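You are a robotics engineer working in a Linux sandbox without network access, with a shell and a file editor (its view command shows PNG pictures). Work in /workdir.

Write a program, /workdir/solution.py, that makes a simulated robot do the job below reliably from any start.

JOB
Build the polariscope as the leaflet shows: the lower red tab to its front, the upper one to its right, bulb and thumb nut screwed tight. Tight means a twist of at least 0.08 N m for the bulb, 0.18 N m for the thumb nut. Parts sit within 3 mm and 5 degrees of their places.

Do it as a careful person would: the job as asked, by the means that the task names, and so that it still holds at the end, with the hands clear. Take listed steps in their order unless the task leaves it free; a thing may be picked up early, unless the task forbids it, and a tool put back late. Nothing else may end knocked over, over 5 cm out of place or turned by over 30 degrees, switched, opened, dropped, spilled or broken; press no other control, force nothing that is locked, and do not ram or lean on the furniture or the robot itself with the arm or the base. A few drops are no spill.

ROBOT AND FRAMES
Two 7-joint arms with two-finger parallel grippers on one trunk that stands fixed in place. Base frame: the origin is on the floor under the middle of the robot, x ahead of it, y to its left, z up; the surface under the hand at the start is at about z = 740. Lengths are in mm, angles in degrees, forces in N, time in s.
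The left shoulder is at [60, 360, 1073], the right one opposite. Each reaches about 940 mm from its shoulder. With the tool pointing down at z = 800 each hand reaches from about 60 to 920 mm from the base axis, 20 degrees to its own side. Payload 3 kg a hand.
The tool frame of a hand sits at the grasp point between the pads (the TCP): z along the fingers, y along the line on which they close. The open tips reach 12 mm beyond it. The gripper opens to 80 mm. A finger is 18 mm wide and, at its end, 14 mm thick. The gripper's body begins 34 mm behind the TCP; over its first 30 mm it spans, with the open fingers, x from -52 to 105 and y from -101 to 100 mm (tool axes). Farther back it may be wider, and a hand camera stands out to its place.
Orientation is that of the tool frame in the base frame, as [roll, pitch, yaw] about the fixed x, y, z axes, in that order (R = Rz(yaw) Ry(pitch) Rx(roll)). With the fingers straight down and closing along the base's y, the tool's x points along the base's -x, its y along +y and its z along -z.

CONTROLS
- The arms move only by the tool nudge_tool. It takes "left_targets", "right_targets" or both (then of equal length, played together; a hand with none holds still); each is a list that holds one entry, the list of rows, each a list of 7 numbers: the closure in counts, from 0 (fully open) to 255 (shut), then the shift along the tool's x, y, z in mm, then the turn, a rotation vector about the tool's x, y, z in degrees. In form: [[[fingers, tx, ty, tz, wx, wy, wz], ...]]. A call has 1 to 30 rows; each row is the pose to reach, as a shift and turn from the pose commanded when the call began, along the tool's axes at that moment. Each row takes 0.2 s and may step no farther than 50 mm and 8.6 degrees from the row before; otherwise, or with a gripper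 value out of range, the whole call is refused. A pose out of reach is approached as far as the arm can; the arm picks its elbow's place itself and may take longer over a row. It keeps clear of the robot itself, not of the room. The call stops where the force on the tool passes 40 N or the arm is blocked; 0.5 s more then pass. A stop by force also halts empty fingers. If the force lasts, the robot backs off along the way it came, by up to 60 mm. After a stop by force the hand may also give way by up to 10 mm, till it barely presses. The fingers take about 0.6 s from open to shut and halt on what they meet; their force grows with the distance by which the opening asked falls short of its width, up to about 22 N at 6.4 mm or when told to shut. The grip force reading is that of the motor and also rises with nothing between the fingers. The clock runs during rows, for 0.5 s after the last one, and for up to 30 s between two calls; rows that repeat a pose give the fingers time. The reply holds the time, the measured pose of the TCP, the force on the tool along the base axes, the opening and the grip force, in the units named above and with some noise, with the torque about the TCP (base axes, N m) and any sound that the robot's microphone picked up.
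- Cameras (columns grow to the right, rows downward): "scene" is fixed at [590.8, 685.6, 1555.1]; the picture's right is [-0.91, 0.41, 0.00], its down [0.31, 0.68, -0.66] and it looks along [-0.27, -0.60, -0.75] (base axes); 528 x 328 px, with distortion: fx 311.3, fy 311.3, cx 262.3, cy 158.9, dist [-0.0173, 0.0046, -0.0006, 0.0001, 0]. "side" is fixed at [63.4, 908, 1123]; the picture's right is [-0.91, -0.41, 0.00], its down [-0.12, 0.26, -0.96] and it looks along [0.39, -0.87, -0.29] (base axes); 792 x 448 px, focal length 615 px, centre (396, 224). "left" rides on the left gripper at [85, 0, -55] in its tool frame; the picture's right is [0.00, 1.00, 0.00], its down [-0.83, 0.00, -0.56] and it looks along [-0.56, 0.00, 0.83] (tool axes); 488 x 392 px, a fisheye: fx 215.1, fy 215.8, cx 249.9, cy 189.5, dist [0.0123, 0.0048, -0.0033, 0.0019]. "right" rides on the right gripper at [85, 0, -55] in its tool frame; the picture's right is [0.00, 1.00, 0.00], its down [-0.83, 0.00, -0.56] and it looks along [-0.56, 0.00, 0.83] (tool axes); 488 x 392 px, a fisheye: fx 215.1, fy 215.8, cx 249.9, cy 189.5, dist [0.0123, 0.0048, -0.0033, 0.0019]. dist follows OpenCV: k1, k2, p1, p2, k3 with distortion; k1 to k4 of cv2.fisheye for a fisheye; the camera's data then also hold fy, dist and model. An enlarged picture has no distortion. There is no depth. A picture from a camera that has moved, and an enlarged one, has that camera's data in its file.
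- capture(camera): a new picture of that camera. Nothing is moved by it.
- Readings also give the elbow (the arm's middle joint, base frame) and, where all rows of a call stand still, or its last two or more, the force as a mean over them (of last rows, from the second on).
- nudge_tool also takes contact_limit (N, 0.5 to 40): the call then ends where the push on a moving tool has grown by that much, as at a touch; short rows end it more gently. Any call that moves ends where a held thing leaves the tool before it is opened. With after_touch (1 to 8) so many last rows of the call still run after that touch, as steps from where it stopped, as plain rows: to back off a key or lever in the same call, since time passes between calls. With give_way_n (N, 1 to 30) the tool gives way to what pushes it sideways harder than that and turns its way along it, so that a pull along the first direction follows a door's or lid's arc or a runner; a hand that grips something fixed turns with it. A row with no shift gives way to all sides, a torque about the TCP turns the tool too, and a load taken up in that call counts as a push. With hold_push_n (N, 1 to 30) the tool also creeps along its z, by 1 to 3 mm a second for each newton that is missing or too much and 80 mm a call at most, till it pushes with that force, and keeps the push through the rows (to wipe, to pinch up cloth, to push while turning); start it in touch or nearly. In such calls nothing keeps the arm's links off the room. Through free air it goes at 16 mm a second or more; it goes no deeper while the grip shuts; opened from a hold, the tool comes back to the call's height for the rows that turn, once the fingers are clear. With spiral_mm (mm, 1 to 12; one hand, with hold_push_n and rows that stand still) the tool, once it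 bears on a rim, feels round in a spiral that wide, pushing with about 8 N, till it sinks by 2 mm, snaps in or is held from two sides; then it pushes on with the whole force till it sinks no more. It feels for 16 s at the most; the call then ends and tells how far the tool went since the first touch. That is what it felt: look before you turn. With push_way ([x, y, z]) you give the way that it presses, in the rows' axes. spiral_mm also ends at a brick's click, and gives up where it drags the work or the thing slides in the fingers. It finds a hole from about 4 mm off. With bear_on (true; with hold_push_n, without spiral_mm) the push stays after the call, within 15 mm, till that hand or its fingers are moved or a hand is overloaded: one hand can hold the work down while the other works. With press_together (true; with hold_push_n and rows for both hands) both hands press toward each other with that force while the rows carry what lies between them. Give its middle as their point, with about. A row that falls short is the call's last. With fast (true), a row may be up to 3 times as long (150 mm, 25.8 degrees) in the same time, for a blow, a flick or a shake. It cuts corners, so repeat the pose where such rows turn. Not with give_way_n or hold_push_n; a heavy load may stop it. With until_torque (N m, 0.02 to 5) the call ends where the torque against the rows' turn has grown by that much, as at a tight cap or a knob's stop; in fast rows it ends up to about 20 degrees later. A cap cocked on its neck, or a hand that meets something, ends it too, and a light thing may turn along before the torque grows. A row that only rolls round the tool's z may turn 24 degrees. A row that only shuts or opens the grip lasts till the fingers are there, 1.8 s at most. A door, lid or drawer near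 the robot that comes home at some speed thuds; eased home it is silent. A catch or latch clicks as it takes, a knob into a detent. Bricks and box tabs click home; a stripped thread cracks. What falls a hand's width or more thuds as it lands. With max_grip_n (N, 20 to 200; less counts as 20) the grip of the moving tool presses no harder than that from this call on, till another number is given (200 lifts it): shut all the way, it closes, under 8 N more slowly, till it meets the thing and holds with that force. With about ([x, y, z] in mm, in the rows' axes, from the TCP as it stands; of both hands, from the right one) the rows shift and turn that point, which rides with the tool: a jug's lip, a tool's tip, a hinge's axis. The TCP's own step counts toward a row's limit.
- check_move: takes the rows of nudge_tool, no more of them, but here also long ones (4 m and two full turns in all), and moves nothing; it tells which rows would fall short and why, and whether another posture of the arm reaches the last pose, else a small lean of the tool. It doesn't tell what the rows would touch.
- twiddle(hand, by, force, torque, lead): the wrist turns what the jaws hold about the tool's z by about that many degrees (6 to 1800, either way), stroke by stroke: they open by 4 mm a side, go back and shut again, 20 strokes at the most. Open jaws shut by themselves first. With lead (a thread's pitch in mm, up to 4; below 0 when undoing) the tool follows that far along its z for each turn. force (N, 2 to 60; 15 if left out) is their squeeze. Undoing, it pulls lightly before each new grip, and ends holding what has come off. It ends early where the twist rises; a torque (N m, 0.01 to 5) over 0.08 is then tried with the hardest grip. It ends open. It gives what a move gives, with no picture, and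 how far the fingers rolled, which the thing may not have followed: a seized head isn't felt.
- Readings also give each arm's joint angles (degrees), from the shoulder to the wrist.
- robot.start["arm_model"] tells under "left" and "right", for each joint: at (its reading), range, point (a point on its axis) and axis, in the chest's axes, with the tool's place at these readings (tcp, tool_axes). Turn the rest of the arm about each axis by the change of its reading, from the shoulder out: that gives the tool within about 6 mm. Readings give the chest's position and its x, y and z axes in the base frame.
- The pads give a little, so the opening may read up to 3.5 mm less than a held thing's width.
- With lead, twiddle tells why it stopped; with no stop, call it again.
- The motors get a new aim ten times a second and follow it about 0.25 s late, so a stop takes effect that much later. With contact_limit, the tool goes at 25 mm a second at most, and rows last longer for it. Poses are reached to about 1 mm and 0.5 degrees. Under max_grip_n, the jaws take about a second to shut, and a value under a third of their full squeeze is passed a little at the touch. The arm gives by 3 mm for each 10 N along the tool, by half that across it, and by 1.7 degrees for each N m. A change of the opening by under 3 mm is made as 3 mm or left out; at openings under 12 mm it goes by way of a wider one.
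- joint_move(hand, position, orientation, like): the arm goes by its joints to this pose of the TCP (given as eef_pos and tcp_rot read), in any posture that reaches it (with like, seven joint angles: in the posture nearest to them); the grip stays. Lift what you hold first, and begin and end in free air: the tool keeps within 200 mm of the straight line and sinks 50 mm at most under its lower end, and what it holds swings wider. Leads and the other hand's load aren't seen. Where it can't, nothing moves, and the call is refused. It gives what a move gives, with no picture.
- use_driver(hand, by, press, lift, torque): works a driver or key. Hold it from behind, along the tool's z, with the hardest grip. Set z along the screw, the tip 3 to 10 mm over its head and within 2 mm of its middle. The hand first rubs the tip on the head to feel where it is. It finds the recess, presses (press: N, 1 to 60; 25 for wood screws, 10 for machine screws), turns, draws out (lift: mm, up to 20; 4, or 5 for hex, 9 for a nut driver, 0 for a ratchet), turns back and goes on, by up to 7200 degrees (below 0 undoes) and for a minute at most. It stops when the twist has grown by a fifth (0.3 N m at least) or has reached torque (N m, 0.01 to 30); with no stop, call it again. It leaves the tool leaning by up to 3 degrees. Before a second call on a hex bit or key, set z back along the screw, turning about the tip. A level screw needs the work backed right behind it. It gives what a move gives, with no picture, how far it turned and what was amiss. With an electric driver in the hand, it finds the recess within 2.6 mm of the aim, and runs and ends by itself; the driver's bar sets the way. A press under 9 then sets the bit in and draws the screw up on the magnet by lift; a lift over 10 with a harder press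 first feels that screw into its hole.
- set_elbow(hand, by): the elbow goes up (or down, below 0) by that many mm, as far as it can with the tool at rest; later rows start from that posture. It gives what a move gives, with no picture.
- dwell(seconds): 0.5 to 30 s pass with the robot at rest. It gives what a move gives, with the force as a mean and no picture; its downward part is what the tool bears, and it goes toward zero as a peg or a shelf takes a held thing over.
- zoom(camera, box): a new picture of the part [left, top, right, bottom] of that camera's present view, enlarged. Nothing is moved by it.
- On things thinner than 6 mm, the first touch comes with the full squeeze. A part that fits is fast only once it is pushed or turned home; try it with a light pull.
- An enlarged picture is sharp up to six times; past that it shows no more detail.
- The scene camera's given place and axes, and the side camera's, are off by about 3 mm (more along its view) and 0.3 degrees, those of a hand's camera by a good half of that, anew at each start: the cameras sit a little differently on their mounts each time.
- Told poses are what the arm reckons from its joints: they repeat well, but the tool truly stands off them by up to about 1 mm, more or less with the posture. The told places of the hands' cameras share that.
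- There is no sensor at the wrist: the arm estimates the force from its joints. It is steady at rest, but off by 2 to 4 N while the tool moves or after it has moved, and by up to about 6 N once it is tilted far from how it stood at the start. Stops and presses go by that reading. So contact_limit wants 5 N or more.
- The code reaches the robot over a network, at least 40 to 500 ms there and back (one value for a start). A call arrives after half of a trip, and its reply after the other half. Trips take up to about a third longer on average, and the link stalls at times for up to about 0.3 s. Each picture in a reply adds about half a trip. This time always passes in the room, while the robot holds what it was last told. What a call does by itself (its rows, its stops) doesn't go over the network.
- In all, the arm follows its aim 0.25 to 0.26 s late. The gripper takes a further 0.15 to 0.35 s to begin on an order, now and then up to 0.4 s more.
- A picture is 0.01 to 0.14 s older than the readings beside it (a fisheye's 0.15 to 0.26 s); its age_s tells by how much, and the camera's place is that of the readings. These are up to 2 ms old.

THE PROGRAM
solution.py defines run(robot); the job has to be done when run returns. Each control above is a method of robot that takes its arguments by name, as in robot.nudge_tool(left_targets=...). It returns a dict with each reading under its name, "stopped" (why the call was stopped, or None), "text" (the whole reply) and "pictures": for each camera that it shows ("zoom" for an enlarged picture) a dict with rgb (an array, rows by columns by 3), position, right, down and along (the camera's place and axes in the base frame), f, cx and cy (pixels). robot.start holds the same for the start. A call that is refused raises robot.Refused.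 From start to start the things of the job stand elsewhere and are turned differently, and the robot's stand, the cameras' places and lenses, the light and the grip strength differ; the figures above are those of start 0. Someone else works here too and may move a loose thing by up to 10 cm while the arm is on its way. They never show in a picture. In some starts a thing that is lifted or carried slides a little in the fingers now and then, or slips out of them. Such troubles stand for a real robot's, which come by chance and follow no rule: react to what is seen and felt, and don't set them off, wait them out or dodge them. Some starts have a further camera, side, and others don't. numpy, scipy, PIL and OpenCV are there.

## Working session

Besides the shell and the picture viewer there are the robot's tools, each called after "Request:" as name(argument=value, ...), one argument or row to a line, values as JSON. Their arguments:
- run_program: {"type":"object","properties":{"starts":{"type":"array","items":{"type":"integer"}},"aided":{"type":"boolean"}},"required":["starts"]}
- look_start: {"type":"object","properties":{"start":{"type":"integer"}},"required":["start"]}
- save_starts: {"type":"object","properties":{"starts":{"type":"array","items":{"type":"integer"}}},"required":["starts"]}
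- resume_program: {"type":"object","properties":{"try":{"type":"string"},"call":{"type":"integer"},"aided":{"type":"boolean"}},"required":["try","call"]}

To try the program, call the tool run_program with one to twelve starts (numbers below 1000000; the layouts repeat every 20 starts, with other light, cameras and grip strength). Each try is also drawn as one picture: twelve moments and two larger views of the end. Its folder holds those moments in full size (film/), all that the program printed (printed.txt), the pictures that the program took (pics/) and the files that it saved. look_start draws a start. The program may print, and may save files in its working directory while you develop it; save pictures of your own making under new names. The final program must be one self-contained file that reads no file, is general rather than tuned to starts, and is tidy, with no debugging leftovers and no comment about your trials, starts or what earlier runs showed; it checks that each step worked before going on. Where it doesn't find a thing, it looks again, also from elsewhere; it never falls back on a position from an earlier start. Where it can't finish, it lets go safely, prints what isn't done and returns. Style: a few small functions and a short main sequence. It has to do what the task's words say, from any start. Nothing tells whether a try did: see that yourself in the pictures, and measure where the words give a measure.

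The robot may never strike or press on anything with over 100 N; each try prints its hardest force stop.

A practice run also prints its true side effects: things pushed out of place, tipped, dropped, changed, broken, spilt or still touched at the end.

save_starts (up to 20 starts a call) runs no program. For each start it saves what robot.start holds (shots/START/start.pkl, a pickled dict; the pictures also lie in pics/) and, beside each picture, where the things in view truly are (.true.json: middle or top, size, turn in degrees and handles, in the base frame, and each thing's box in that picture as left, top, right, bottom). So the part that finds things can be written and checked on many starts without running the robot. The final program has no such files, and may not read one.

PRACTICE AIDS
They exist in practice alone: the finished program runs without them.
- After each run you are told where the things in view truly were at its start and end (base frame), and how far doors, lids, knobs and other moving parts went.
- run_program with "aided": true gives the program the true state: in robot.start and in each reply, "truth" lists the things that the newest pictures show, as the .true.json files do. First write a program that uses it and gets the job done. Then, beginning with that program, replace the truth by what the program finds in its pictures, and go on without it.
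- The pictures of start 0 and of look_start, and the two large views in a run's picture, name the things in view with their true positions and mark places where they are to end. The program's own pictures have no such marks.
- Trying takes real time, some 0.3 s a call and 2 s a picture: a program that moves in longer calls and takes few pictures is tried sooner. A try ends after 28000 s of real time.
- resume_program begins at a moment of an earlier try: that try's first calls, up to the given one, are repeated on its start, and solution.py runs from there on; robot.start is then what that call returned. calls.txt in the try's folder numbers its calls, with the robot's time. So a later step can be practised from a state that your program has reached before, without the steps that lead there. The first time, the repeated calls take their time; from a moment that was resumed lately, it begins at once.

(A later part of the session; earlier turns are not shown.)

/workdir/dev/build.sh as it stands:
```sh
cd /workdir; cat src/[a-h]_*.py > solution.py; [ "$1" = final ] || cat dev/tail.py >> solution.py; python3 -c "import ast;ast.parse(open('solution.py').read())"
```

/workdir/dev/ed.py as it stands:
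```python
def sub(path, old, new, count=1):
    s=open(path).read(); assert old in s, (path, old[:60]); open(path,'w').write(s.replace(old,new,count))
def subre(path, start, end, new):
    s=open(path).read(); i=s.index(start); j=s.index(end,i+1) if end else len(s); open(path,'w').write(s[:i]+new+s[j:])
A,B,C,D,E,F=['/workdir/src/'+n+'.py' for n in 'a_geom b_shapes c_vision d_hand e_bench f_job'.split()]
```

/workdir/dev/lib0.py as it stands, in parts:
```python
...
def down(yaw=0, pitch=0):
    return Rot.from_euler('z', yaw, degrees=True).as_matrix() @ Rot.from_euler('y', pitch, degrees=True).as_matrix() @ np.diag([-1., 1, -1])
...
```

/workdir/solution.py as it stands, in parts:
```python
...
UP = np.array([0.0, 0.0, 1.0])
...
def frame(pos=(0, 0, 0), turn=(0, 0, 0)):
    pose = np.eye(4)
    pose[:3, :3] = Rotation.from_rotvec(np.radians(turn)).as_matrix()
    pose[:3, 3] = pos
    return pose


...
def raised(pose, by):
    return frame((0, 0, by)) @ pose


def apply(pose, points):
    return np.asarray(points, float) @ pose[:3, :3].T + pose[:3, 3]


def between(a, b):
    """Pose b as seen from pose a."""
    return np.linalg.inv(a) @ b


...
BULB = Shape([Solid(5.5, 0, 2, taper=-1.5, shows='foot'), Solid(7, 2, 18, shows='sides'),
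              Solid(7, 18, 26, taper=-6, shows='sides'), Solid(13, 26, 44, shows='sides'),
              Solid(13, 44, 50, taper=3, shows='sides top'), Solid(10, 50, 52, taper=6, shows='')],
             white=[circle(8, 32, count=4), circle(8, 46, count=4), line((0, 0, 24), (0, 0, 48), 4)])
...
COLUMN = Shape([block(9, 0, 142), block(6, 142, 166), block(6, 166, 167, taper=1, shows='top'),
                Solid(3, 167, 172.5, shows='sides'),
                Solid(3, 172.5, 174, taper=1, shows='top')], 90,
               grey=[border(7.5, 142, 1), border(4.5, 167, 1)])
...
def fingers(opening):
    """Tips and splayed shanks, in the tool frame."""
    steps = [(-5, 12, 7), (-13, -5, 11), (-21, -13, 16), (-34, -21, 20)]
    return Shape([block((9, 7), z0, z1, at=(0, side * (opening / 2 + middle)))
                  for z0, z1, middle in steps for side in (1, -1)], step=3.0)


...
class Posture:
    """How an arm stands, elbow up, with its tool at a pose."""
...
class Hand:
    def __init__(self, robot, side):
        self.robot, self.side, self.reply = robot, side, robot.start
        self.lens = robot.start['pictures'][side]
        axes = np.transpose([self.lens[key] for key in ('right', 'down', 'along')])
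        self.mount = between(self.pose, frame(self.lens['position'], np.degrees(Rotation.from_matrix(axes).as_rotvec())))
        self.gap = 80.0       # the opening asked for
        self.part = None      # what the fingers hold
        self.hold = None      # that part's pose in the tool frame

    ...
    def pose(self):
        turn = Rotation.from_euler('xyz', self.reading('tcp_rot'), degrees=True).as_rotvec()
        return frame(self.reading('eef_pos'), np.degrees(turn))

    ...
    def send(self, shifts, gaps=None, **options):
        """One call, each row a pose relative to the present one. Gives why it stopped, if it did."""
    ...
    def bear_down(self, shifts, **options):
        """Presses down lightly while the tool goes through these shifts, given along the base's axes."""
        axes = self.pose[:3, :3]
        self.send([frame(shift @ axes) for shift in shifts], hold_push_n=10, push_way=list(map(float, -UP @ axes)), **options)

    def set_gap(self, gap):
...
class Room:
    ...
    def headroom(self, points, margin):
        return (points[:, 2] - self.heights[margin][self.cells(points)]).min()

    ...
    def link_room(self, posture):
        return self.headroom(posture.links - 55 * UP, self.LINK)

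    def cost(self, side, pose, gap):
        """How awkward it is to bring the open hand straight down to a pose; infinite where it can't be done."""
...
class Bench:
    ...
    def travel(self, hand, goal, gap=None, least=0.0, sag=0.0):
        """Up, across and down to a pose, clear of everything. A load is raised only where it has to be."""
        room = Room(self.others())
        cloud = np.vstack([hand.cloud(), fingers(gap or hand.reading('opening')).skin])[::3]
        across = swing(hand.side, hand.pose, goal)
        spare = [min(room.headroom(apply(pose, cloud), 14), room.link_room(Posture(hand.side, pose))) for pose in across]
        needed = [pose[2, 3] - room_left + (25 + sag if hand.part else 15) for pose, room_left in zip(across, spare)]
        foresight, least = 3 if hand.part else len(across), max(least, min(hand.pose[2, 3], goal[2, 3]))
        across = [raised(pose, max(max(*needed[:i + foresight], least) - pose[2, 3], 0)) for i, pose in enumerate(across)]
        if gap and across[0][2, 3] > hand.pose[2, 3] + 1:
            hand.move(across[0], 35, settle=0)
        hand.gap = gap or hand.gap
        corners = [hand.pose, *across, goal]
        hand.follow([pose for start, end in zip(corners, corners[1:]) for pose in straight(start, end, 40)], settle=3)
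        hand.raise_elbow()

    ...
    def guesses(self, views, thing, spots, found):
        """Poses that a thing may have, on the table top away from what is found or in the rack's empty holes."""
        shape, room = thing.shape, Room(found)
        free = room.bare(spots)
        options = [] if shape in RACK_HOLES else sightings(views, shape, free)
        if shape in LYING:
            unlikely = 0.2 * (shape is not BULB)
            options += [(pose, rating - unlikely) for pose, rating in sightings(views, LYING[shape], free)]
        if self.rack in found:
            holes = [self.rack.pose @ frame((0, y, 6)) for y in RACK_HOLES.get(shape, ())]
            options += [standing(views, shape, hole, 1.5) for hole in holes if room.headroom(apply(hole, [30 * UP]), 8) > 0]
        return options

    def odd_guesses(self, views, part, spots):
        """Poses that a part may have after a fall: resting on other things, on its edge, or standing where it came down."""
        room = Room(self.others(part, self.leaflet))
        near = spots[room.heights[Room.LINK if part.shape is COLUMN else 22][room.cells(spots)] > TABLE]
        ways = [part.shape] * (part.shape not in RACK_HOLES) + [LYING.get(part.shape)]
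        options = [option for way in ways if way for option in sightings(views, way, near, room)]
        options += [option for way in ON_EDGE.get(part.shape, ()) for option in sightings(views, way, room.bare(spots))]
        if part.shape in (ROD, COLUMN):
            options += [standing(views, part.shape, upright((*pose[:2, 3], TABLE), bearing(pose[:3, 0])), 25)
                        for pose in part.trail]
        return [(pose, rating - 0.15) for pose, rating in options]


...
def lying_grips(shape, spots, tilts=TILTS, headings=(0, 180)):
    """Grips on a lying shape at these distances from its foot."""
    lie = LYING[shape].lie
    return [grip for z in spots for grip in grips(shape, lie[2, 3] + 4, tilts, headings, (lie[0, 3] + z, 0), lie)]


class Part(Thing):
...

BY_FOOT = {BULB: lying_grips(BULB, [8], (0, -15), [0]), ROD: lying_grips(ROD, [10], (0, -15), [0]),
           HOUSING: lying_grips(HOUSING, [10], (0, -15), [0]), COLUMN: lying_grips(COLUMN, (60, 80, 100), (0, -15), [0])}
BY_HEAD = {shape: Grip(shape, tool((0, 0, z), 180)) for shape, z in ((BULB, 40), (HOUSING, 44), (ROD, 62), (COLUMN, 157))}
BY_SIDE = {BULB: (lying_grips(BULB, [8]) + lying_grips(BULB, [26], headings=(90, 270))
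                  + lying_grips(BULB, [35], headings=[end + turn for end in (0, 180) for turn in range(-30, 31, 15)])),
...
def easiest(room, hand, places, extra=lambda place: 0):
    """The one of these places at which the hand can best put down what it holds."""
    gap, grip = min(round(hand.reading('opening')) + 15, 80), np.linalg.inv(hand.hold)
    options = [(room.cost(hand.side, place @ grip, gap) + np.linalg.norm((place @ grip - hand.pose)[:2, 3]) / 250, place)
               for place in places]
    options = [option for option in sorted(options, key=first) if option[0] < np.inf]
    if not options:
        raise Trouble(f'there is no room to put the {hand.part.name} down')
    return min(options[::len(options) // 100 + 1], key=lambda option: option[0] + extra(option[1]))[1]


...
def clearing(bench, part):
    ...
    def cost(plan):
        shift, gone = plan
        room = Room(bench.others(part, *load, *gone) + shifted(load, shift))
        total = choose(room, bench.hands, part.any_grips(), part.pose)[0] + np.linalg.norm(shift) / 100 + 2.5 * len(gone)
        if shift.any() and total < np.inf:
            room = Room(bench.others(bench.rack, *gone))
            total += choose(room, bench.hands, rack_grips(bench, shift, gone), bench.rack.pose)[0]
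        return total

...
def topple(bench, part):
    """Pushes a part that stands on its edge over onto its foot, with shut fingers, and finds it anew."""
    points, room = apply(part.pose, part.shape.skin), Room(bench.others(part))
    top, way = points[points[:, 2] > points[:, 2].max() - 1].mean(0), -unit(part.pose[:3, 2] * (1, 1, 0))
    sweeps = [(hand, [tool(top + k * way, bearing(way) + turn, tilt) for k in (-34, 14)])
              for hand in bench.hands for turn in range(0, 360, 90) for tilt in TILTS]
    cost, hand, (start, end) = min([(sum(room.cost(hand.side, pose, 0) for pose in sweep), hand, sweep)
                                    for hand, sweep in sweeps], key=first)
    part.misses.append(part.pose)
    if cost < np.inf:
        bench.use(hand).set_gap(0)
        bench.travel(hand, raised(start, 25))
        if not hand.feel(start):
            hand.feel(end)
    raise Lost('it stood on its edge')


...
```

```bash
cd /workdir; python3 - <<'E'
import sys; sys.path.insert(0,'dev')
from ed import *
sub(D,'''        self.mount = between(self.pose, frame(self.lens['position'], np.degrees(Rotation.from_matrix(axes).as_rotvec())))
''','''        camera = frame(self.lens['position'], np.degrees(Rotation.from_matrix(axes).as_rotvec()))
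        self.mount = between(self.pose, camera)
''')
sub(D,'''        self.send([frame(shift @ axes) for shift in shifts], hold_push_n=10, push_way=list(map(float, -UP @ axes)), **options)
''','''        down = [float(x) for x in -UP @ axes]
        self.send([frame(shift @ axes) for shift in shifts], hold_push_n=10, push_way=down, **options)
''')
sub(E,'''        """Up, across and down to a pose, clear of everything. A load is raised only where it has to be."""''',
'''        """Up, across and down to a pose, clear of everything and no lower than `least`.
        A load is raised only where it has to be, with `sag` to spare under it."""''')
sub(E,"[min(room.headroom(apply(pose, cloud), 14), room.link_room(Posture(hand.side, pose))) for pose in across]","[min(room.headroom(apply(p, cloud), 14), room.link_room(Posture(hand.side, p))) for p in across]")
sub(E,"[raised(pose, max(max(*needed[:i + foresight], least) - pose[2, 3], 0)) for i, pose in enumerate(across)]","[raised(p, max(max(*needed[:i + foresight], least) - p[2, 3], 0)) for i, p in enumerate(across)]")
sub(E,"for hole in holes if room.headroom(apply(hole, [30 * UP]), 8) > 0]","for hole in holes\n                        if room.headroom(apply(hole, [30 * UP]), 8) > 0]")
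sub(E,"resting on other things, on its edge, or standing where it came down.","on other things, on its edge, or standing where it came down.")
sub(F,"(0, -15), [0]), COLUMN: lying_grips(COLUMN, (60","(0, -15), [0]),\n           COLUMN: lying_grips(COLUMN, (60")
sub(F,"180)) for shape, z in ((BULB, 40)","180))\n           for shape, z in ((BULB, 40)")
sub(F,'''[(room.cost(hand.side, place @ grip, gap) + np.linalg.norm((place @ grip - hand.pose)[:2, 3]) / 250, place)
               for place in places]''','''[(room.cost(hand.side, place @ grip, gap) + np.linalg.norm((place @ grip - hand.pose)[:2, 3]) / 250,
                place) for place in places]''')
sub(F,'''part.pose)[0] + np.linalg.norm(shift) / 100 + 2.5 * len(gone)
''','''part.pose)[0]
        total += np.linalg.norm(shift) / 100 + 2.5 * len(gone)
''')
sub(F,'''    """Pushes a part that stands on its edge over onto its foot, with shut fingers, and finds it anew."""''',
'''    """Pushes a part that stands on its edge over onto its foot, with shut fingers. It then has to be found anew."""''')
E
sh dev/build.sh final; awk 'length>120' solution.py | wc -l; python3 -c "import solution"; tail -9 solution.py; md5sum solution.py; cp solution.py /tmp/final_042.py
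cat > dev/final.py <<'E'
"""stroke counts of a try without a log, from its calls.txt"""
import sys,glob
for d in sorted(glob.glob('runs/%s_*'%sys.argv[1])): print(d,open(d+'/printed.txt').read()[:200])
E
ls runs/041_start80; head -c 600 runs/041_start80/calls.txt
```

```text
0

def run(robot):
    bench = Bench(robot)
    parts = leaflet_steps(bench.base)
    bench.things += parts
    done = list(takewhile(lambda part: persist(bench, install, part), parts)) if persist(bench, prepare) else []
    persist(bench, finish)
    if len(done) < len(parts):
        print('Not done:', ', '.join(part.name for part in parts[len(done):]))
9df75f729391b84250432560633686dc  solution.py
calls.txt
film
film.png
log.pkl
pics
printed.txt
solution.py
1 3.8 s nudge_tool
2 5.2 s nudge_tool
3 5.3 s zoom
4 8.1 s nudge_tool
5 9.5 s nudge_tool
6 9.6 s zoom
7 14.1 s nudge_tool
8 14.2 s zoom
9 17.6 s nudge_tool
10 17.7 s zoom
11 20.7 s nudge_tool
12 25.1 s nudge_tool
13 25.2 s zoom
14 28.6 s nudge_tool
15 28.7 s zoom
16 54.1 s nudge_tool
17 54.3 s zoom
18 60.6 s nudge_tool
19 60.7 s zoom
20 63.1 s nudge_tool
21 66.3 s nudge_tool
22 68.2 s nudge_tool
23 70.7 s nudge_tool
24 76.2 s nudge_tool
25 80.2 s nudge_tool
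26 81.8 s nudge_tool
27 83.2 s nudge_tool
28 84.5 s nudge_tool
29 86.0 s nudge_tool
30 90.7 s nudge_tool
31 92.0 s set_elbow
32 92.1 s zoo
```

Request:
run_program(
  starts=[112,113,114,115,116,117,118,119,120,121],
)

```text
start 112: the program ran to its end; ended at 768 s after 307 calls; force stops 0; side effects: none; picture: runs/042_start112/film.png
truly, at the start (base frame, mm): lamp housing middle [639.0, 162.0, 771.0], turned -110.0 degrees; diffuser ring middle [665.0, 273.0, 749.0], turned -95.0 degrees; polarising filter middle [530.0, 158.0, 749.0], turned -133.0 degrees; stage ring middle [390.0, 215.0, 746.0], turned 171.0 degrees; conoscope rod middle [579.0, -214.0, 779.0], turned -94.0 degrees; square column middle [588.0, -90.0, 833.0], turned -94.0 degrees; filter arm middle [536.0, 322.0, 753.0], turned 135.0 degrees; polarising filter middle [757.0, -196.0, 749.0], turned 169.0 degrees; magnifier ring middle [489.0, -387.0, 746.0], turned -180.0 degrees; bulb middle [583.0, -154.0, 772.0], turned -94.0 degrees; thumb nut middle [520.0, -291.0, 748.0], turned 112.0 degrees; parts rack middle [583.0, -154.0, 750.0], turned -94.0 degrees; polariscope base middle [570.0, 20.0, 775.0], turned -90.0 degrees; leaflet middle [849.0, 85.0, 873.0], turned -84.0 degrees
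truly, at the end (base frame, mm): lamp housing middle [545.0, 20.0, 805.0], turned -126.0 degrees; diffuser ring middle [545.0, 20.0, 839.0], turned -109.0 degrees; polarising filter middle [544.0, 14.0, 936.0], turned 1.0 degrees; stage ring middle [545.0, 20.0, 861.0], turned -142.0 degrees; conoscope rod middle [507.0, -23.0, 807.0], turned -60.0 degrees; square column middle [614.0, 20.0, 861.0], turned -90.0 degrees; filter arm middle [570.0, 20.0, 928.0], turned -90.0 degrees; polarising filter middle [538.0, 20.0, 851.0], turned -89.0 degrees; magnifier ring middle [544.0, 21.0, 945.0], turned -136.0 degrees; bulb middle [544.0, 20.0, 801.0], turned 17.0 degrees; thumb nut middle [612.0, 20.0, 950.0], turned -69.0 degrees
stage: the stage is not where it was

start 113: the program ran to its end; ended at 712 s after 286 calls; force stops 0; side effects: none; picture: runs/042_start113/film.png
truly, at the start (base frame, mm): lamp housing middle [466.0, 97.0, 771.0], turned -32.0 degrees; diffuser ring middle [375.0, 206.0, 749.0], turned -10.0 degrees; polarising filter middle [425.0, -59.0, 749.0], turned -88.0 degrees; stage ring middle [590.0, 100.0, 746.0], turned -125.0 degrees; conoscope rod middle [653.0, -295.0, 779.0], turned -80.0 degrees; square column middle [631.0, -172.0, 833.0], turned -80.0 degrees; filter arm middle [628.0, 274.0, 753.0], turned 127.0 degrees; polarising filter middle [381.0, -399.0, 749.0], turned 154.0 degrees; magnifier ring middle [492.0, -256.0, 746.0], turned -128.0 degrees; bulb middle [642.0, -236.0, 772.0], turned -80.0 degrees; thumb nut middle [628.0, -421.0, 748.0], turned -38.0 degrees; polariscope base middle [570.0, -30.0, 775.0], turned -90.0 degrees; parts rack middle [642.0, -236.0, 750.0], turned -80.0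 degrees
truly, at the end (base frame, mm): lamp housing middle [544.0, -30.0, 805.0], turned -47.0 degrees; diffuser ring middle [544.0, -31.0, 839.0], turned -25.0 degrees; polarising filter middle [538.0, -30.0, 851.0], turned -90.0 degrees; stage ring middle [545.0, -30.0, 861.0], turned -95.0 degrees; conoscope rod middle [507.0, -74.0, 807.0], turned 15.0 degrees; square column middle [614.0, -30.0, 861.0], turned -90.0 degrees; filter arm middle [570.0, -30.0, 928.0], turned -90.0 degrees; polarising filter middle [543.0, -36.0, 936.0], turned 1.0 degrees; magnifier ring middle [543.0, -30.0, 945.0], turned -113.0 degrees; bulb middle [544.0, -30.0, 801.0], turned -42.0 degrees; thumb nut middle [612.0, -30.0, 950.0], turned 154.0 degrees; parts rack middle [642.0, -236.0, 750.0], turned -80.0 degrees

start 114: the program ran to its end; ended at 770 s after 331 calls; force stops 0; side effects: none; picture: runs/042_start114/film.png
truly, at the start (base frame, mm): lamp housing middle [590.0, 262.0, 771.0], turned -131.0 degrees; diffuser ring middle [492.0, 271.0, 749.0], turned 50.0 degrees; polarising filter middle [391.0, -18.0, 749.0], turned 176.0 degrees; stage ring middle [619.0, 162.0, 746.0], turned -161.0 degrees; conoscope rod middle [632.0, -352.0, 779.0], turned -92.0 degrees; square column middle [637.0, -227.0, 833.0], turned -92.0 degrees; filter arm middle [601.0, 45.0, 753.0], turned -95.0 degrees; polarising filter middle [673.0, -462.0, 749.0], turned -13.0 degrees; magnifier ring middle [486.0, -226.0, 746.0], turned -151.0 degrees; bulb middle [648.0, -183.0, 753.0], turned 89.0 degrees; thumb nut middle [557.0, -423.0, 748.0], turned -121.0 degrees; parts rack middle [634.0, -292.0, 750.0], turned -92.0 degrees; polariscope base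 middle [570.0, -80.0, 775.0], turned -90.0 degrees; leaflet middle [810.0, -41.0, 873.0], turned -94.0 degrees
truly, at the end (base frame, mm): lamp housing middle [544.0, -79.0, 805.0], turned -117.0 degrees; diffuser ring middle [544.0, -79.0, 839.0], turned 19.0 degrees; polarising filter middle [538.0, -79.0, 851.0], turned -89.0 degrees; stage ring middle [545.0, -79.0, 860.0], turned 169.0 degrees; conoscope rod middle [507.0, -122.0, 807.0], turned 15.0 degrees; square column middle [614.0, -80.0, 861.0], turned -91.0 degrees; filter arm middle [571.0, -80.0, 928.0], turned -91.0 degrees; polarising filter middle [543.0, -85.0, 936.0], turned -1.0 degrees; magnifier ring middle [544.0, -79.0, 946.0], turned -151.0 degrees; bulb middle [545.0, -79.0, 801.0], turned -51.0 degrees; thumb nut middle [613.0, -80.0, 950.0], turned 99.0 degrees; parts rack middle [636.0, -293.0, 750.0], turned -92.0 degrees

start 115: the program ran to its end; ended at 745 s after 301 calls; force stops 0; side effects: none; picture: runs/042_start115/film.png
truly, at the start (base frame, mm): lamp housing middle [516.0, 166.0, 771.0], turned -20.0 degrees; diffuser ring middle [525.0, 273.0, 749.0], turned 29.0 degrees; polarising filter middle [322.0, 75.0, 749.0], turned -24.0 degrees; stage ring middle [326.0, 234.0, 746.0], turned 162.0 degrees; conoscope rod middle [514.0, -271.0, 779.0], turned -95.0 degrees; square column middle [525.0, -147.0, 833.0], turned -95.0 degrees; filter arm middle [400.0, 395.0, 753.0], turned -173.0 degrees; polarising filter middle [300.0, -319.0, 749.0], turned 179.0 degrees; magnifier ring middle [546.0, -409.0, 746.0], turned 127.0 degrees; bulb middle [451.0, -88.0, 753.0], turned 105.0 degrees; thumb nut middle [295.0, -93.0, 748.0],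 turned -136.0 degrees; leaflet middle [721.0, 68.0, 873.0], turned -86.0 degrees; parts rack middle [520.0, -211.0, 750.0], turned -95.0 degrees; polariscope base middle [470.0, 20.0, 775.0], turned -90.0 degrees; sample bag middle [792.0, 415.0, 750.0], turned -96.0 degrees
truly, at the end (base frame, mm): lamp housing middle [445.0, 19.0, 805.0], turned -51.0 degrees; diffuser ring middle [445.0, 18.0, 839.0], turned -1.0 degrees; polarising filter middle [438.0, 19.0, 851.0], turned -89.0 degrees; stage ring middle [445.0, 20.0, 861.0], turned 147.0 degrees; conoscope rod middle [407.0, -24.0, 807.0], turned -75.0 degrees; square column middle [514.0, 20.0, 861.0], turned -90.0 degrees; filter arm middle [471.0, 20.0, 928.0], turned -90.0 degrees; polarising filter middle [444.0, 13.0, 936.0], turned 1.0 degrees; magnifier ring middle [444.0, 20.0, 946.0], turned 172.0 degrees; bulb middle [445.0, 20.0, 801.0], turned -84.0 degrees; thumb nut middle [513.0, 20.0, 950.0], turned 92.0 degrees; parts rack middle [520.0, -211.0, 750.0], turned -95.0 degrees
bulb: the right arm did not get there (stopped in row 4 (right hand): the arm was blocked; the commanded pose is now the measured one)

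start 116: the program ran to its end; ended at 636 s after 272 calls; force stops 0; side effects: none; picture: runs/042_start116/film.png
truly, at the start (base frame, mm): lamp housing middle [570.0, 350.0, 771.0], turned -32.0 degrees; diffuser ring middle [656.0, 205.0, 749.0], turned -36.0 degrees; polarising filter middle [375.0, 69.0, 749.0], turned -88.0 degrees; stage ring middle [462.0, 143.0, 746.0], turned -84.0 degrees; conoscope rod middle [534.0, -319.0, 779.0], turned -71.0 degrees; square column middle [493.0, -201.0, 833.0], turned -71.0 degrees; filter arm middle [408.0, 328.0, 753.0], turned 70.0 degrees; polarising filter middle [347.0, -177.0, 749.0], turned 23.0 degrees; magnifier ring middle [385.0, -74.0, 746.0], turned 162.0 degrees; bulb middle [553.0, -377.0, 753.0], turned -24.0 degrees; thumb nut middle [405.0, -354.0, 748.0], turned -132.0 degrees; parts rack middle [514.0, -263.0, 750.0], turned -71.0 degrees; polariscope base middle [520.0, -30.0, 775.0], turned -90.0 degrees; leaflet middle [775.0, -136.0, 873.0], turned -79.0 degrees; sample bag middle [842.0, 365.0, 750.0], turned -96.0 degrees
truly, at the end (base frame, mm): lamp housing middle [494.0, -30.0, 805.0], turned -77.0 degrees; diffuser ring middle [494.0, -30.0, 839.0], turned -66.0 degrees; polarising filter middle [487.0, -29.0, 851.0], turned -91.0 degrees; stage ring middle [494.0, -29.0, 860.0], turned -99.0 degrees; conoscope rod middle [457.0, -73.0, 807.0], turned 15.0 degrees; square column middle [563.0, -30.0, 861.0], turned -90.0 degrees; filter arm middle [520.0, -30.0, 928.0], turned -90.0 degrees; polarising filter middle [493.0, -36.0, 936.0], turned -1.0 degrees; magnifier ring middle [494.0, -29.0, 946.0], turned 161.0 degrees; bulb middle [494.0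, -30.0, 801.0], turned -31.0 degrees; thumb nut middle [562.0, -30.0, 950.0], turned 72.0 degrees; parts rack middle [514.0, -263.0, 750.0], turned -71.0 degrees

start 117: the program ran to its end; ended at 718 s after 289 calls; force stops 0; side effects: none; picture: runs/042_start117/film.png
truly, at the start (base frame, mm): lamp housing middle [601.0, 116.0, 771.0], turned -150.0 degrees; diffuser ring middle [471.0, 131.0, 749.0], turned 154.0 degrees; polarising filter middle [365.0, 186.0, 749.0], turned -174.0 degrees; stage ring middle [630.0, 237.0, 746.0], turned -88.0 degrees; conoscope rod middle [559.0, -300.0, 779.0], turned -82.0 degrees; square column middle [541.0, -176.0, 833.0], turned -82.0 degrees; filter arm middle [491.0, 274.0, 753.0], turned 122.0 degrees; polarising filter middle [379.0, -189.0, 749.0], turned 17.0 degrees; magnifier ring middle [374.0, -444.0, 746.0], turned -5.0 degrees; bulb middle [550.0, -240.0, 772.0], turned -82.0 degrees; thumb nut middle [470.0, -412.0, 748.0], turned -37.0 degrees; polariscope base middle [520.0, -30.0, 775.0], turned -90.0 degrees; parts rack middle [550.0, -240.0, 750.0], turned -82.0 degrees; leaflet middle [812.0, -4.0, 873.0], turned -95.0 degrees
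truly, at the end (base frame, mm): lamp housing middle [494.0, -30.0, 805.0], turned -166.0 degrees; diffuser ring middle [494.0, -31.0, 839.0], turned 138.0 degrees; polarising filter middle [494.0, -37.0, 936.0], turned 1.0 degrees; stage ring middle [494.0, -31.0, 861.0], turned -118.0 degrees; conoscope rod middle [457.0, -74.0, 807.0], turned -74.0 degrees; square column middle [564.0, -30.0, 861.0], turned -90.0 degrees; filter arm middle [520.0, -30.0, 928.0], turned -90.0 degrees; polarising filter middle [488.0, -30.0, 851.0], turned -90.0 degrees; magnifier ring middle [494.0, -30.0, 946.0], turned 39.0 degrees; bulb middle [494.0, -30.0, 801.0], turned -10.0 degrees; thumb nut middle [563.0, -30.0, 950.0], turned 162.0 degrees; parts rack middle [550.0, -240.0, 750.0], turned -82.0 degrees
upper filter: it slipped out of the fingers

start 118: the program ran to its end; ended at 794 s after 296 calls; force stops 0; side effects: none; picture: runs/042_start118/film.png
truly, at the start (base frame, mm): lamp housing middle [558.0, 142.0, 771.0], turned -166.0 degrees; diffuser ring middle [359.0, -52.0, 749.0], turned 68.0 degrees; polarising filter middle [367.0, 103.0, 749.0], turned -92.0 degrees; stage ring middle [458.0, 285.0, 746.0], turned 150.0 degrees; conoscope rod middle [550.0, -260.0, 779.0], turned -90.0 degrees; square column middle [550.0, -135.0, 833.0], turned -90.0 degrees; filter arm middle [435.0, 427.0, 753.0], turned -7.0 degrees; polarising filter middle [673.0, -334.0, 749.0], turned -77.0 degrees; magnifier ring middle [442.0, -135.0, 746.0], turned -89.0 degrees; bulb middle [651.0, 1.0, 753.0], turned -96.0 degrees; thumb nut middle [381.0, -173.0, 748.0], turned -83.0 degrees; parts rack middle [550.0, -200.0, 750.0], turned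 -90.0 degrees; leaflet middle [804.0, 2.0, 873.0], turned -94.0 degrees; polariscope base middle [520.0, 20.0, 775.0], turned -90.0 degrees; wipe box middle [860.0, -500.0, 770.0], turned -94.0 degrees
truly, at the end (base frame, mm): lamp housing middle [494.0, 20.0, 805.0], turned -150.0 degrees; diffuser ring middle [494.0, 20.0, 839.0], turned 69.0 degrees; polarising filter middle [488.0, 20.0, 851.0], turned -90.0 degrees; stage ring middle [494.0, 20.0, 861.0], turned 120.0 degrees; conoscope rod middle [457.0, -24.0, 807.0], turned -75.0 degrees; square column middle [564.0, 20.0, 861.0], turned -90.0 degrees; filter arm middle [521.0, 19.0, 928.0], turned -90.0 degrees; polarising filter middle [494.0, 13.0, 936.0], turned 0.0 degrees; magnifier ring middle [494.0, 20.0, 945.0], turned -74.0 degrees; bulb middle [495.0, 20.0, 801.0], turned 58.0 degrees; thumb nut middle [563.0, 20.0, 950.0], turned 86.0 degrees; parts rack middle [550.0, -200.0, 750.0], turned -90.0 degrees

start 119: the program ran to its end; ended at 884 s after 348 calls; force stops 0; side effects: none; picture: runs/042_start119/film.png
truly, at the start (base frame, mm): lamp housing middle [626.0, 204.0, 771.0], turned 173.0 degrees; diffuser ring middle [615.0, 322.0, 749.0], turned 6.0 degrees; polarising filter middle [470.0, -71.0, 749.0], turned 89.0 degrees; stage ring middle [436.0, 206.0, 746.0], turned -69.0 degrees; conoscope rod middle [586.0, -227.0, 779.0], turned -91.0 degrees; square column middle [589.0, -102.0, 833.0], turned -91.0 degrees; filter arm middle [655.0, 470.0, 753.0], turned 11.0 degrees; polarising filter middle [396.0, 82.0, 749.0], turned 179.0 degrees; magnifier ring middle [423.0, -218.0, 746.0], turned -89.0 degrees; bulb middle [661.0, -105.0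, 753.0], turned -23.0 degrees; thumb nut middle [519.0, -201.0, 748.0], turned -132.0 degrees; parts rack middle [588.0, -167.0, 750.0], turned -91.0 degrees; polariscope base middle [570.0, 70.0, 775.0], turned -90.0 degrees; leaflet middle [811.0, 58.0, 873.0], turned -90.0 degrees
truly, at the end (base frame, mm): lamp housing middle [542.0, 71.0, 805.0], turned 158.0 degrees; diffuser ring middle [542.0, 71.0, 839.0], turned -24.0 degrees; polarising filter middle [536.0, 71.0, 851.0], turned -89.0 degrees; stage ring middle [542.0, 71.0, 860.0], turned -84.0 degrees; conoscope rod middle [505.0, 29.0, 807.0], turned -76.0 degrees; square column middle [612.0, 70.0, 861.0], turned -91.0 degrees; filter arm middle [568.0, 71.0, 928.0], turned -91.0 degrees; polarising filter middle [541.0, 65.0, 936.0], turned -2.0 degrees; magnifier ring middle [542.0, 72.0, 945.0], turned -60.0 degrees; bulb middle [542.0, 71.0, 801.0], turned -36.0 degrees; thumb nut middle [610.0, 70.0, 950.0], turned 84.0 degrees; parts rack middle [588.0, -168.0, 750.0], turned -91.0 degrees
thumb nut: it slipped out of the fingers

start 120: the program ran to its end; ended at 711 s after 296 calls; force stops 0; side effects: none; picture: runs/042_start120/film.png
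truly, at the start (base frame, mm): lamp housing middle [310.0, 74.0, 771.0], turned 14.0 degrees; diffuser ring middle [471.0, 254.0, 749.0], turned 77.0 degrees; polarising filter middle [549.0, 109.0, 749.0], turned 47.0 degrees; stage ring middle [358.0, 214.0, 746.0], turned -137.0 degrees; conoscope rod middle [516.0, -331.0, 779.0], turned -80.0 degrees; square column middle [495.0, -208.0, 833.0], turned -80.0 degrees; filter arm middle [459.0, 405.0, 753.0], turned -2.0 degrees; polarising filter middle [283.0, -36.0, 749.0], turned -179.0 degrees; magnifier ring middle [328.0, -325.0, 746.0], turned 165.0 degrees; bulb middle [399.0, -134.0, 753.0], turned 98.0 degrees; thumb nut middle [272.0, -220.0, 748.0], turned 24.0 degrees; parts rack middle [506.0, -272.0, 750.0], turned -80.0 degrees; leaflet middle [735.0, 9.0, 873.0], turned -89.0 degrees; sample bag middle [792.0, 365.0, 750.0], turned -96.0 degrees; polariscope base middle [470.0, -30.0, 775.0], turned -90.0 degrees; sample bag middle [800.0, 490.0, 750.0], turned -83.0 degrees
truly, at the end (base frame, mm): lamp housing middle [444.0, -31.0, 805.0], turned 0.0 degrees; diffuser ring middle [444.0, -31.0, 839.0], turned 47.0 degrees; polarising filter middle [443.0, -37.0, 936.0], turned 0.0 degrees; stage ring middle [444.0, -31.0, 860.0], turned -151.0 degrees; conoscope rod middle [408.0, -74.0, 807.0], turned 16.0 degrees; square column middle [513.0, -30.0, 861.0], turned -89.0 degrees; filter arm middle [470.0, -31.0, 928.0], turned -90.0 degrees; polarising filter middle [437.0, -31.0, 851.0], turned -89.0 degrees; magnifier ring middle [443.0, -30.0, 945.0], turned -149.0 degrees; bulb middle [444.0, -31.0, 801.0], turned 6.0 degrees; thumb nut middle [512.0, -30.0, 950.0], turned -134.0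 degrees; parts rack middle [506.0, -272.0, 750.0], turned -80.0 degrees
bulb: the bulb has come down in an unknown way

start 121: the program ran to its end; ended at 850 s after 311 calls; force stops 0; side effects: none; picture: runs/042_start121/film.png
truly, at the start (base frame, mm): lamp housing middle [507.0, 83.0, 771.0], turned -178.0 degrees; diffuser ring middle [633.0, 203.0, 749.0], turned 134.0 degrees; polarising filter middle [391.0, 125.0, 749.0], turned -14.0 degrees; stage ring middle [288.0, 95.0, 746.0], turned -125.0 degrees; conoscope rod middle [524.0, -345.0, 779.0], turned -98.0 degrees; square column middle [541.0, -221.0, 833.0], turned -98.0 degrees; filter arm middle [408.0, 295.0, 753.0], turned -109.0 degrees; polarising filter middle [326.0, -212.0, 749.0], turned -4.0 degrees; magnifier ring middle [293.0, -23.0, 746.0], turned -103.0 degrees; bulb middle [440.0, -168.0, 753.0], turned 116.0 degrees; thumb nut middle [414.0, -250.0, 748.0], turned -125.0 degrees; parts rack middle [532.0, -285.0, 750.0], turned -98.0 degrees; leaflet middle [710.0, -149.0, 873.0], turned -94.0 degrees; polariscope base middle [470.0, -30.0, 775.0], turned -90.0 degrees; sample bag middle [792.0, 365.0, 750.0], turned -96.0 degrees
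truly, at the end (base frame, mm): lamp housing middle [444.0, -30.0, 805.0], turned -148.0 degrees; diffuser ring middle [444.0, -30.0, 839.0], turned 104.0 degrees; polarising filter middle [438.0, -30.0, 852.0], turned -91.0 degrees; stage ring middle [444.0, -30.0, 861.0], turned -140.0 degrees; conoscope rod middle [407.0, -73.0, 807.0], turned -75.0 degrees; square column middle [513.0, -30.0, 861.0], turned -90.0 degrees; filter arm middle [470.0, -30.0, 928.0], turned -90.0 degrees; polarising filter middle [443.0, -36.0, 936.0], turned -1.0 degrees; magnifier ring middle [444.0, -30.0, 945.0], turned -100.0 degrees; bulb middle [444.0, -30.0, 801.0], turned -32.0 degrees; thumb nut middle [512.0, -31.0, 950.0], turned 56.0 degrees; parts rack middle [532.0, -285.0, 750.0], turned -98.0 degrees
bulb: the bulb has come down in an unknown way
```

```bash
cd /workdir; for s in 120 121; do echo $s; sed -n '19,36p' runs/042_start$s/calls.txt | awk '{printf "%s:%s:%.1f ", $1, substr($4,1,1), $2-p; p=$2} END {print ""}'; done; python3 - <<'E'
import sys; sys.path.insert(0,'/workdir/dev')
from show import *
for d in sorted(glob.glob('runs/041*')+glob.glob('runs/037*')):
    L=log(d)
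    for i,e in enumerate(L):
        if e['kind']=='enter' and e['name']=='set_aside':
            j=next(k for k in range(i,len(L)) if L[k]['kind']=='enter' and L[k]['name'] in('let_go','install'))
            C=[x for x in L[i:j] if x['kind']=='call' and x['name']=='nudge_tool']
            side='left' if 'left_targets' in C[-1]['args'] else 'right'
            print(d[5:],e['what'],[(x['reply'][side+'_eef_pos'][2],'T' if x['reply']['stopped'] else '') for x in C if 'contact_limit' in x['args']])
E
```

```text
120
19:z:60.0 20:n:2.4 21:n:3.1 22:n:2.0 23:n:2.6 24:n:5.5 25:n:1.8 26:n:1.6 27:n:1.2 28:n:1.1 29:n:4.0 30:n:4.3 31:z:0.0 32:n:3.2 33:z:0.1 34:n:3.2 35:n:4.5 36:z:0.0 
121
19:z:69.2 20:n:2.8 21:s:1.8 22:n:3.5 23:n:2.2 24:n:2.8 25:n:5.9 26:n:2.1 27:n:1.9 28:n:1.5 29:n:7.0 30:n:1.6 31:n:1.8 32:n:4.1 33:n:4.6 34:z:0.5 35:n:3.6 36:z:0.4 
037_start75 ['bulb'] [(756.7, ''), (760.6, ''), (756.7, 'T')]
037_start78 ['bulb'] [(756.0, ''), (760.3, ''), (756.0, 'T')]
041_start80 ['bulb'] [(756.8, ''), (759.9, ''), (756.8, 'T')]
041_start81 ['bulb'] [(756.8, ''), (759.8, ''), (757.0, '')]
041_start82 ['bulb'] []
041_start82 ['bulb'] [(756.4, ''), (760.0, ''), (756.4, 'T')]
041_start85 ['bulb'] [(756.8, ''), (760.5, ''), (756.4, '')]
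041_start88 ['bulb'] [(756.5, ''), (760.3, ''), (756.3, '')]
041_start90 ['bulb'] [(757.2, ''), (760.5, ''), (756.7, 'T')]
041_start91 ['bulb'] [(756.1, ''), (760.6, ''), (756.3, '')]
```

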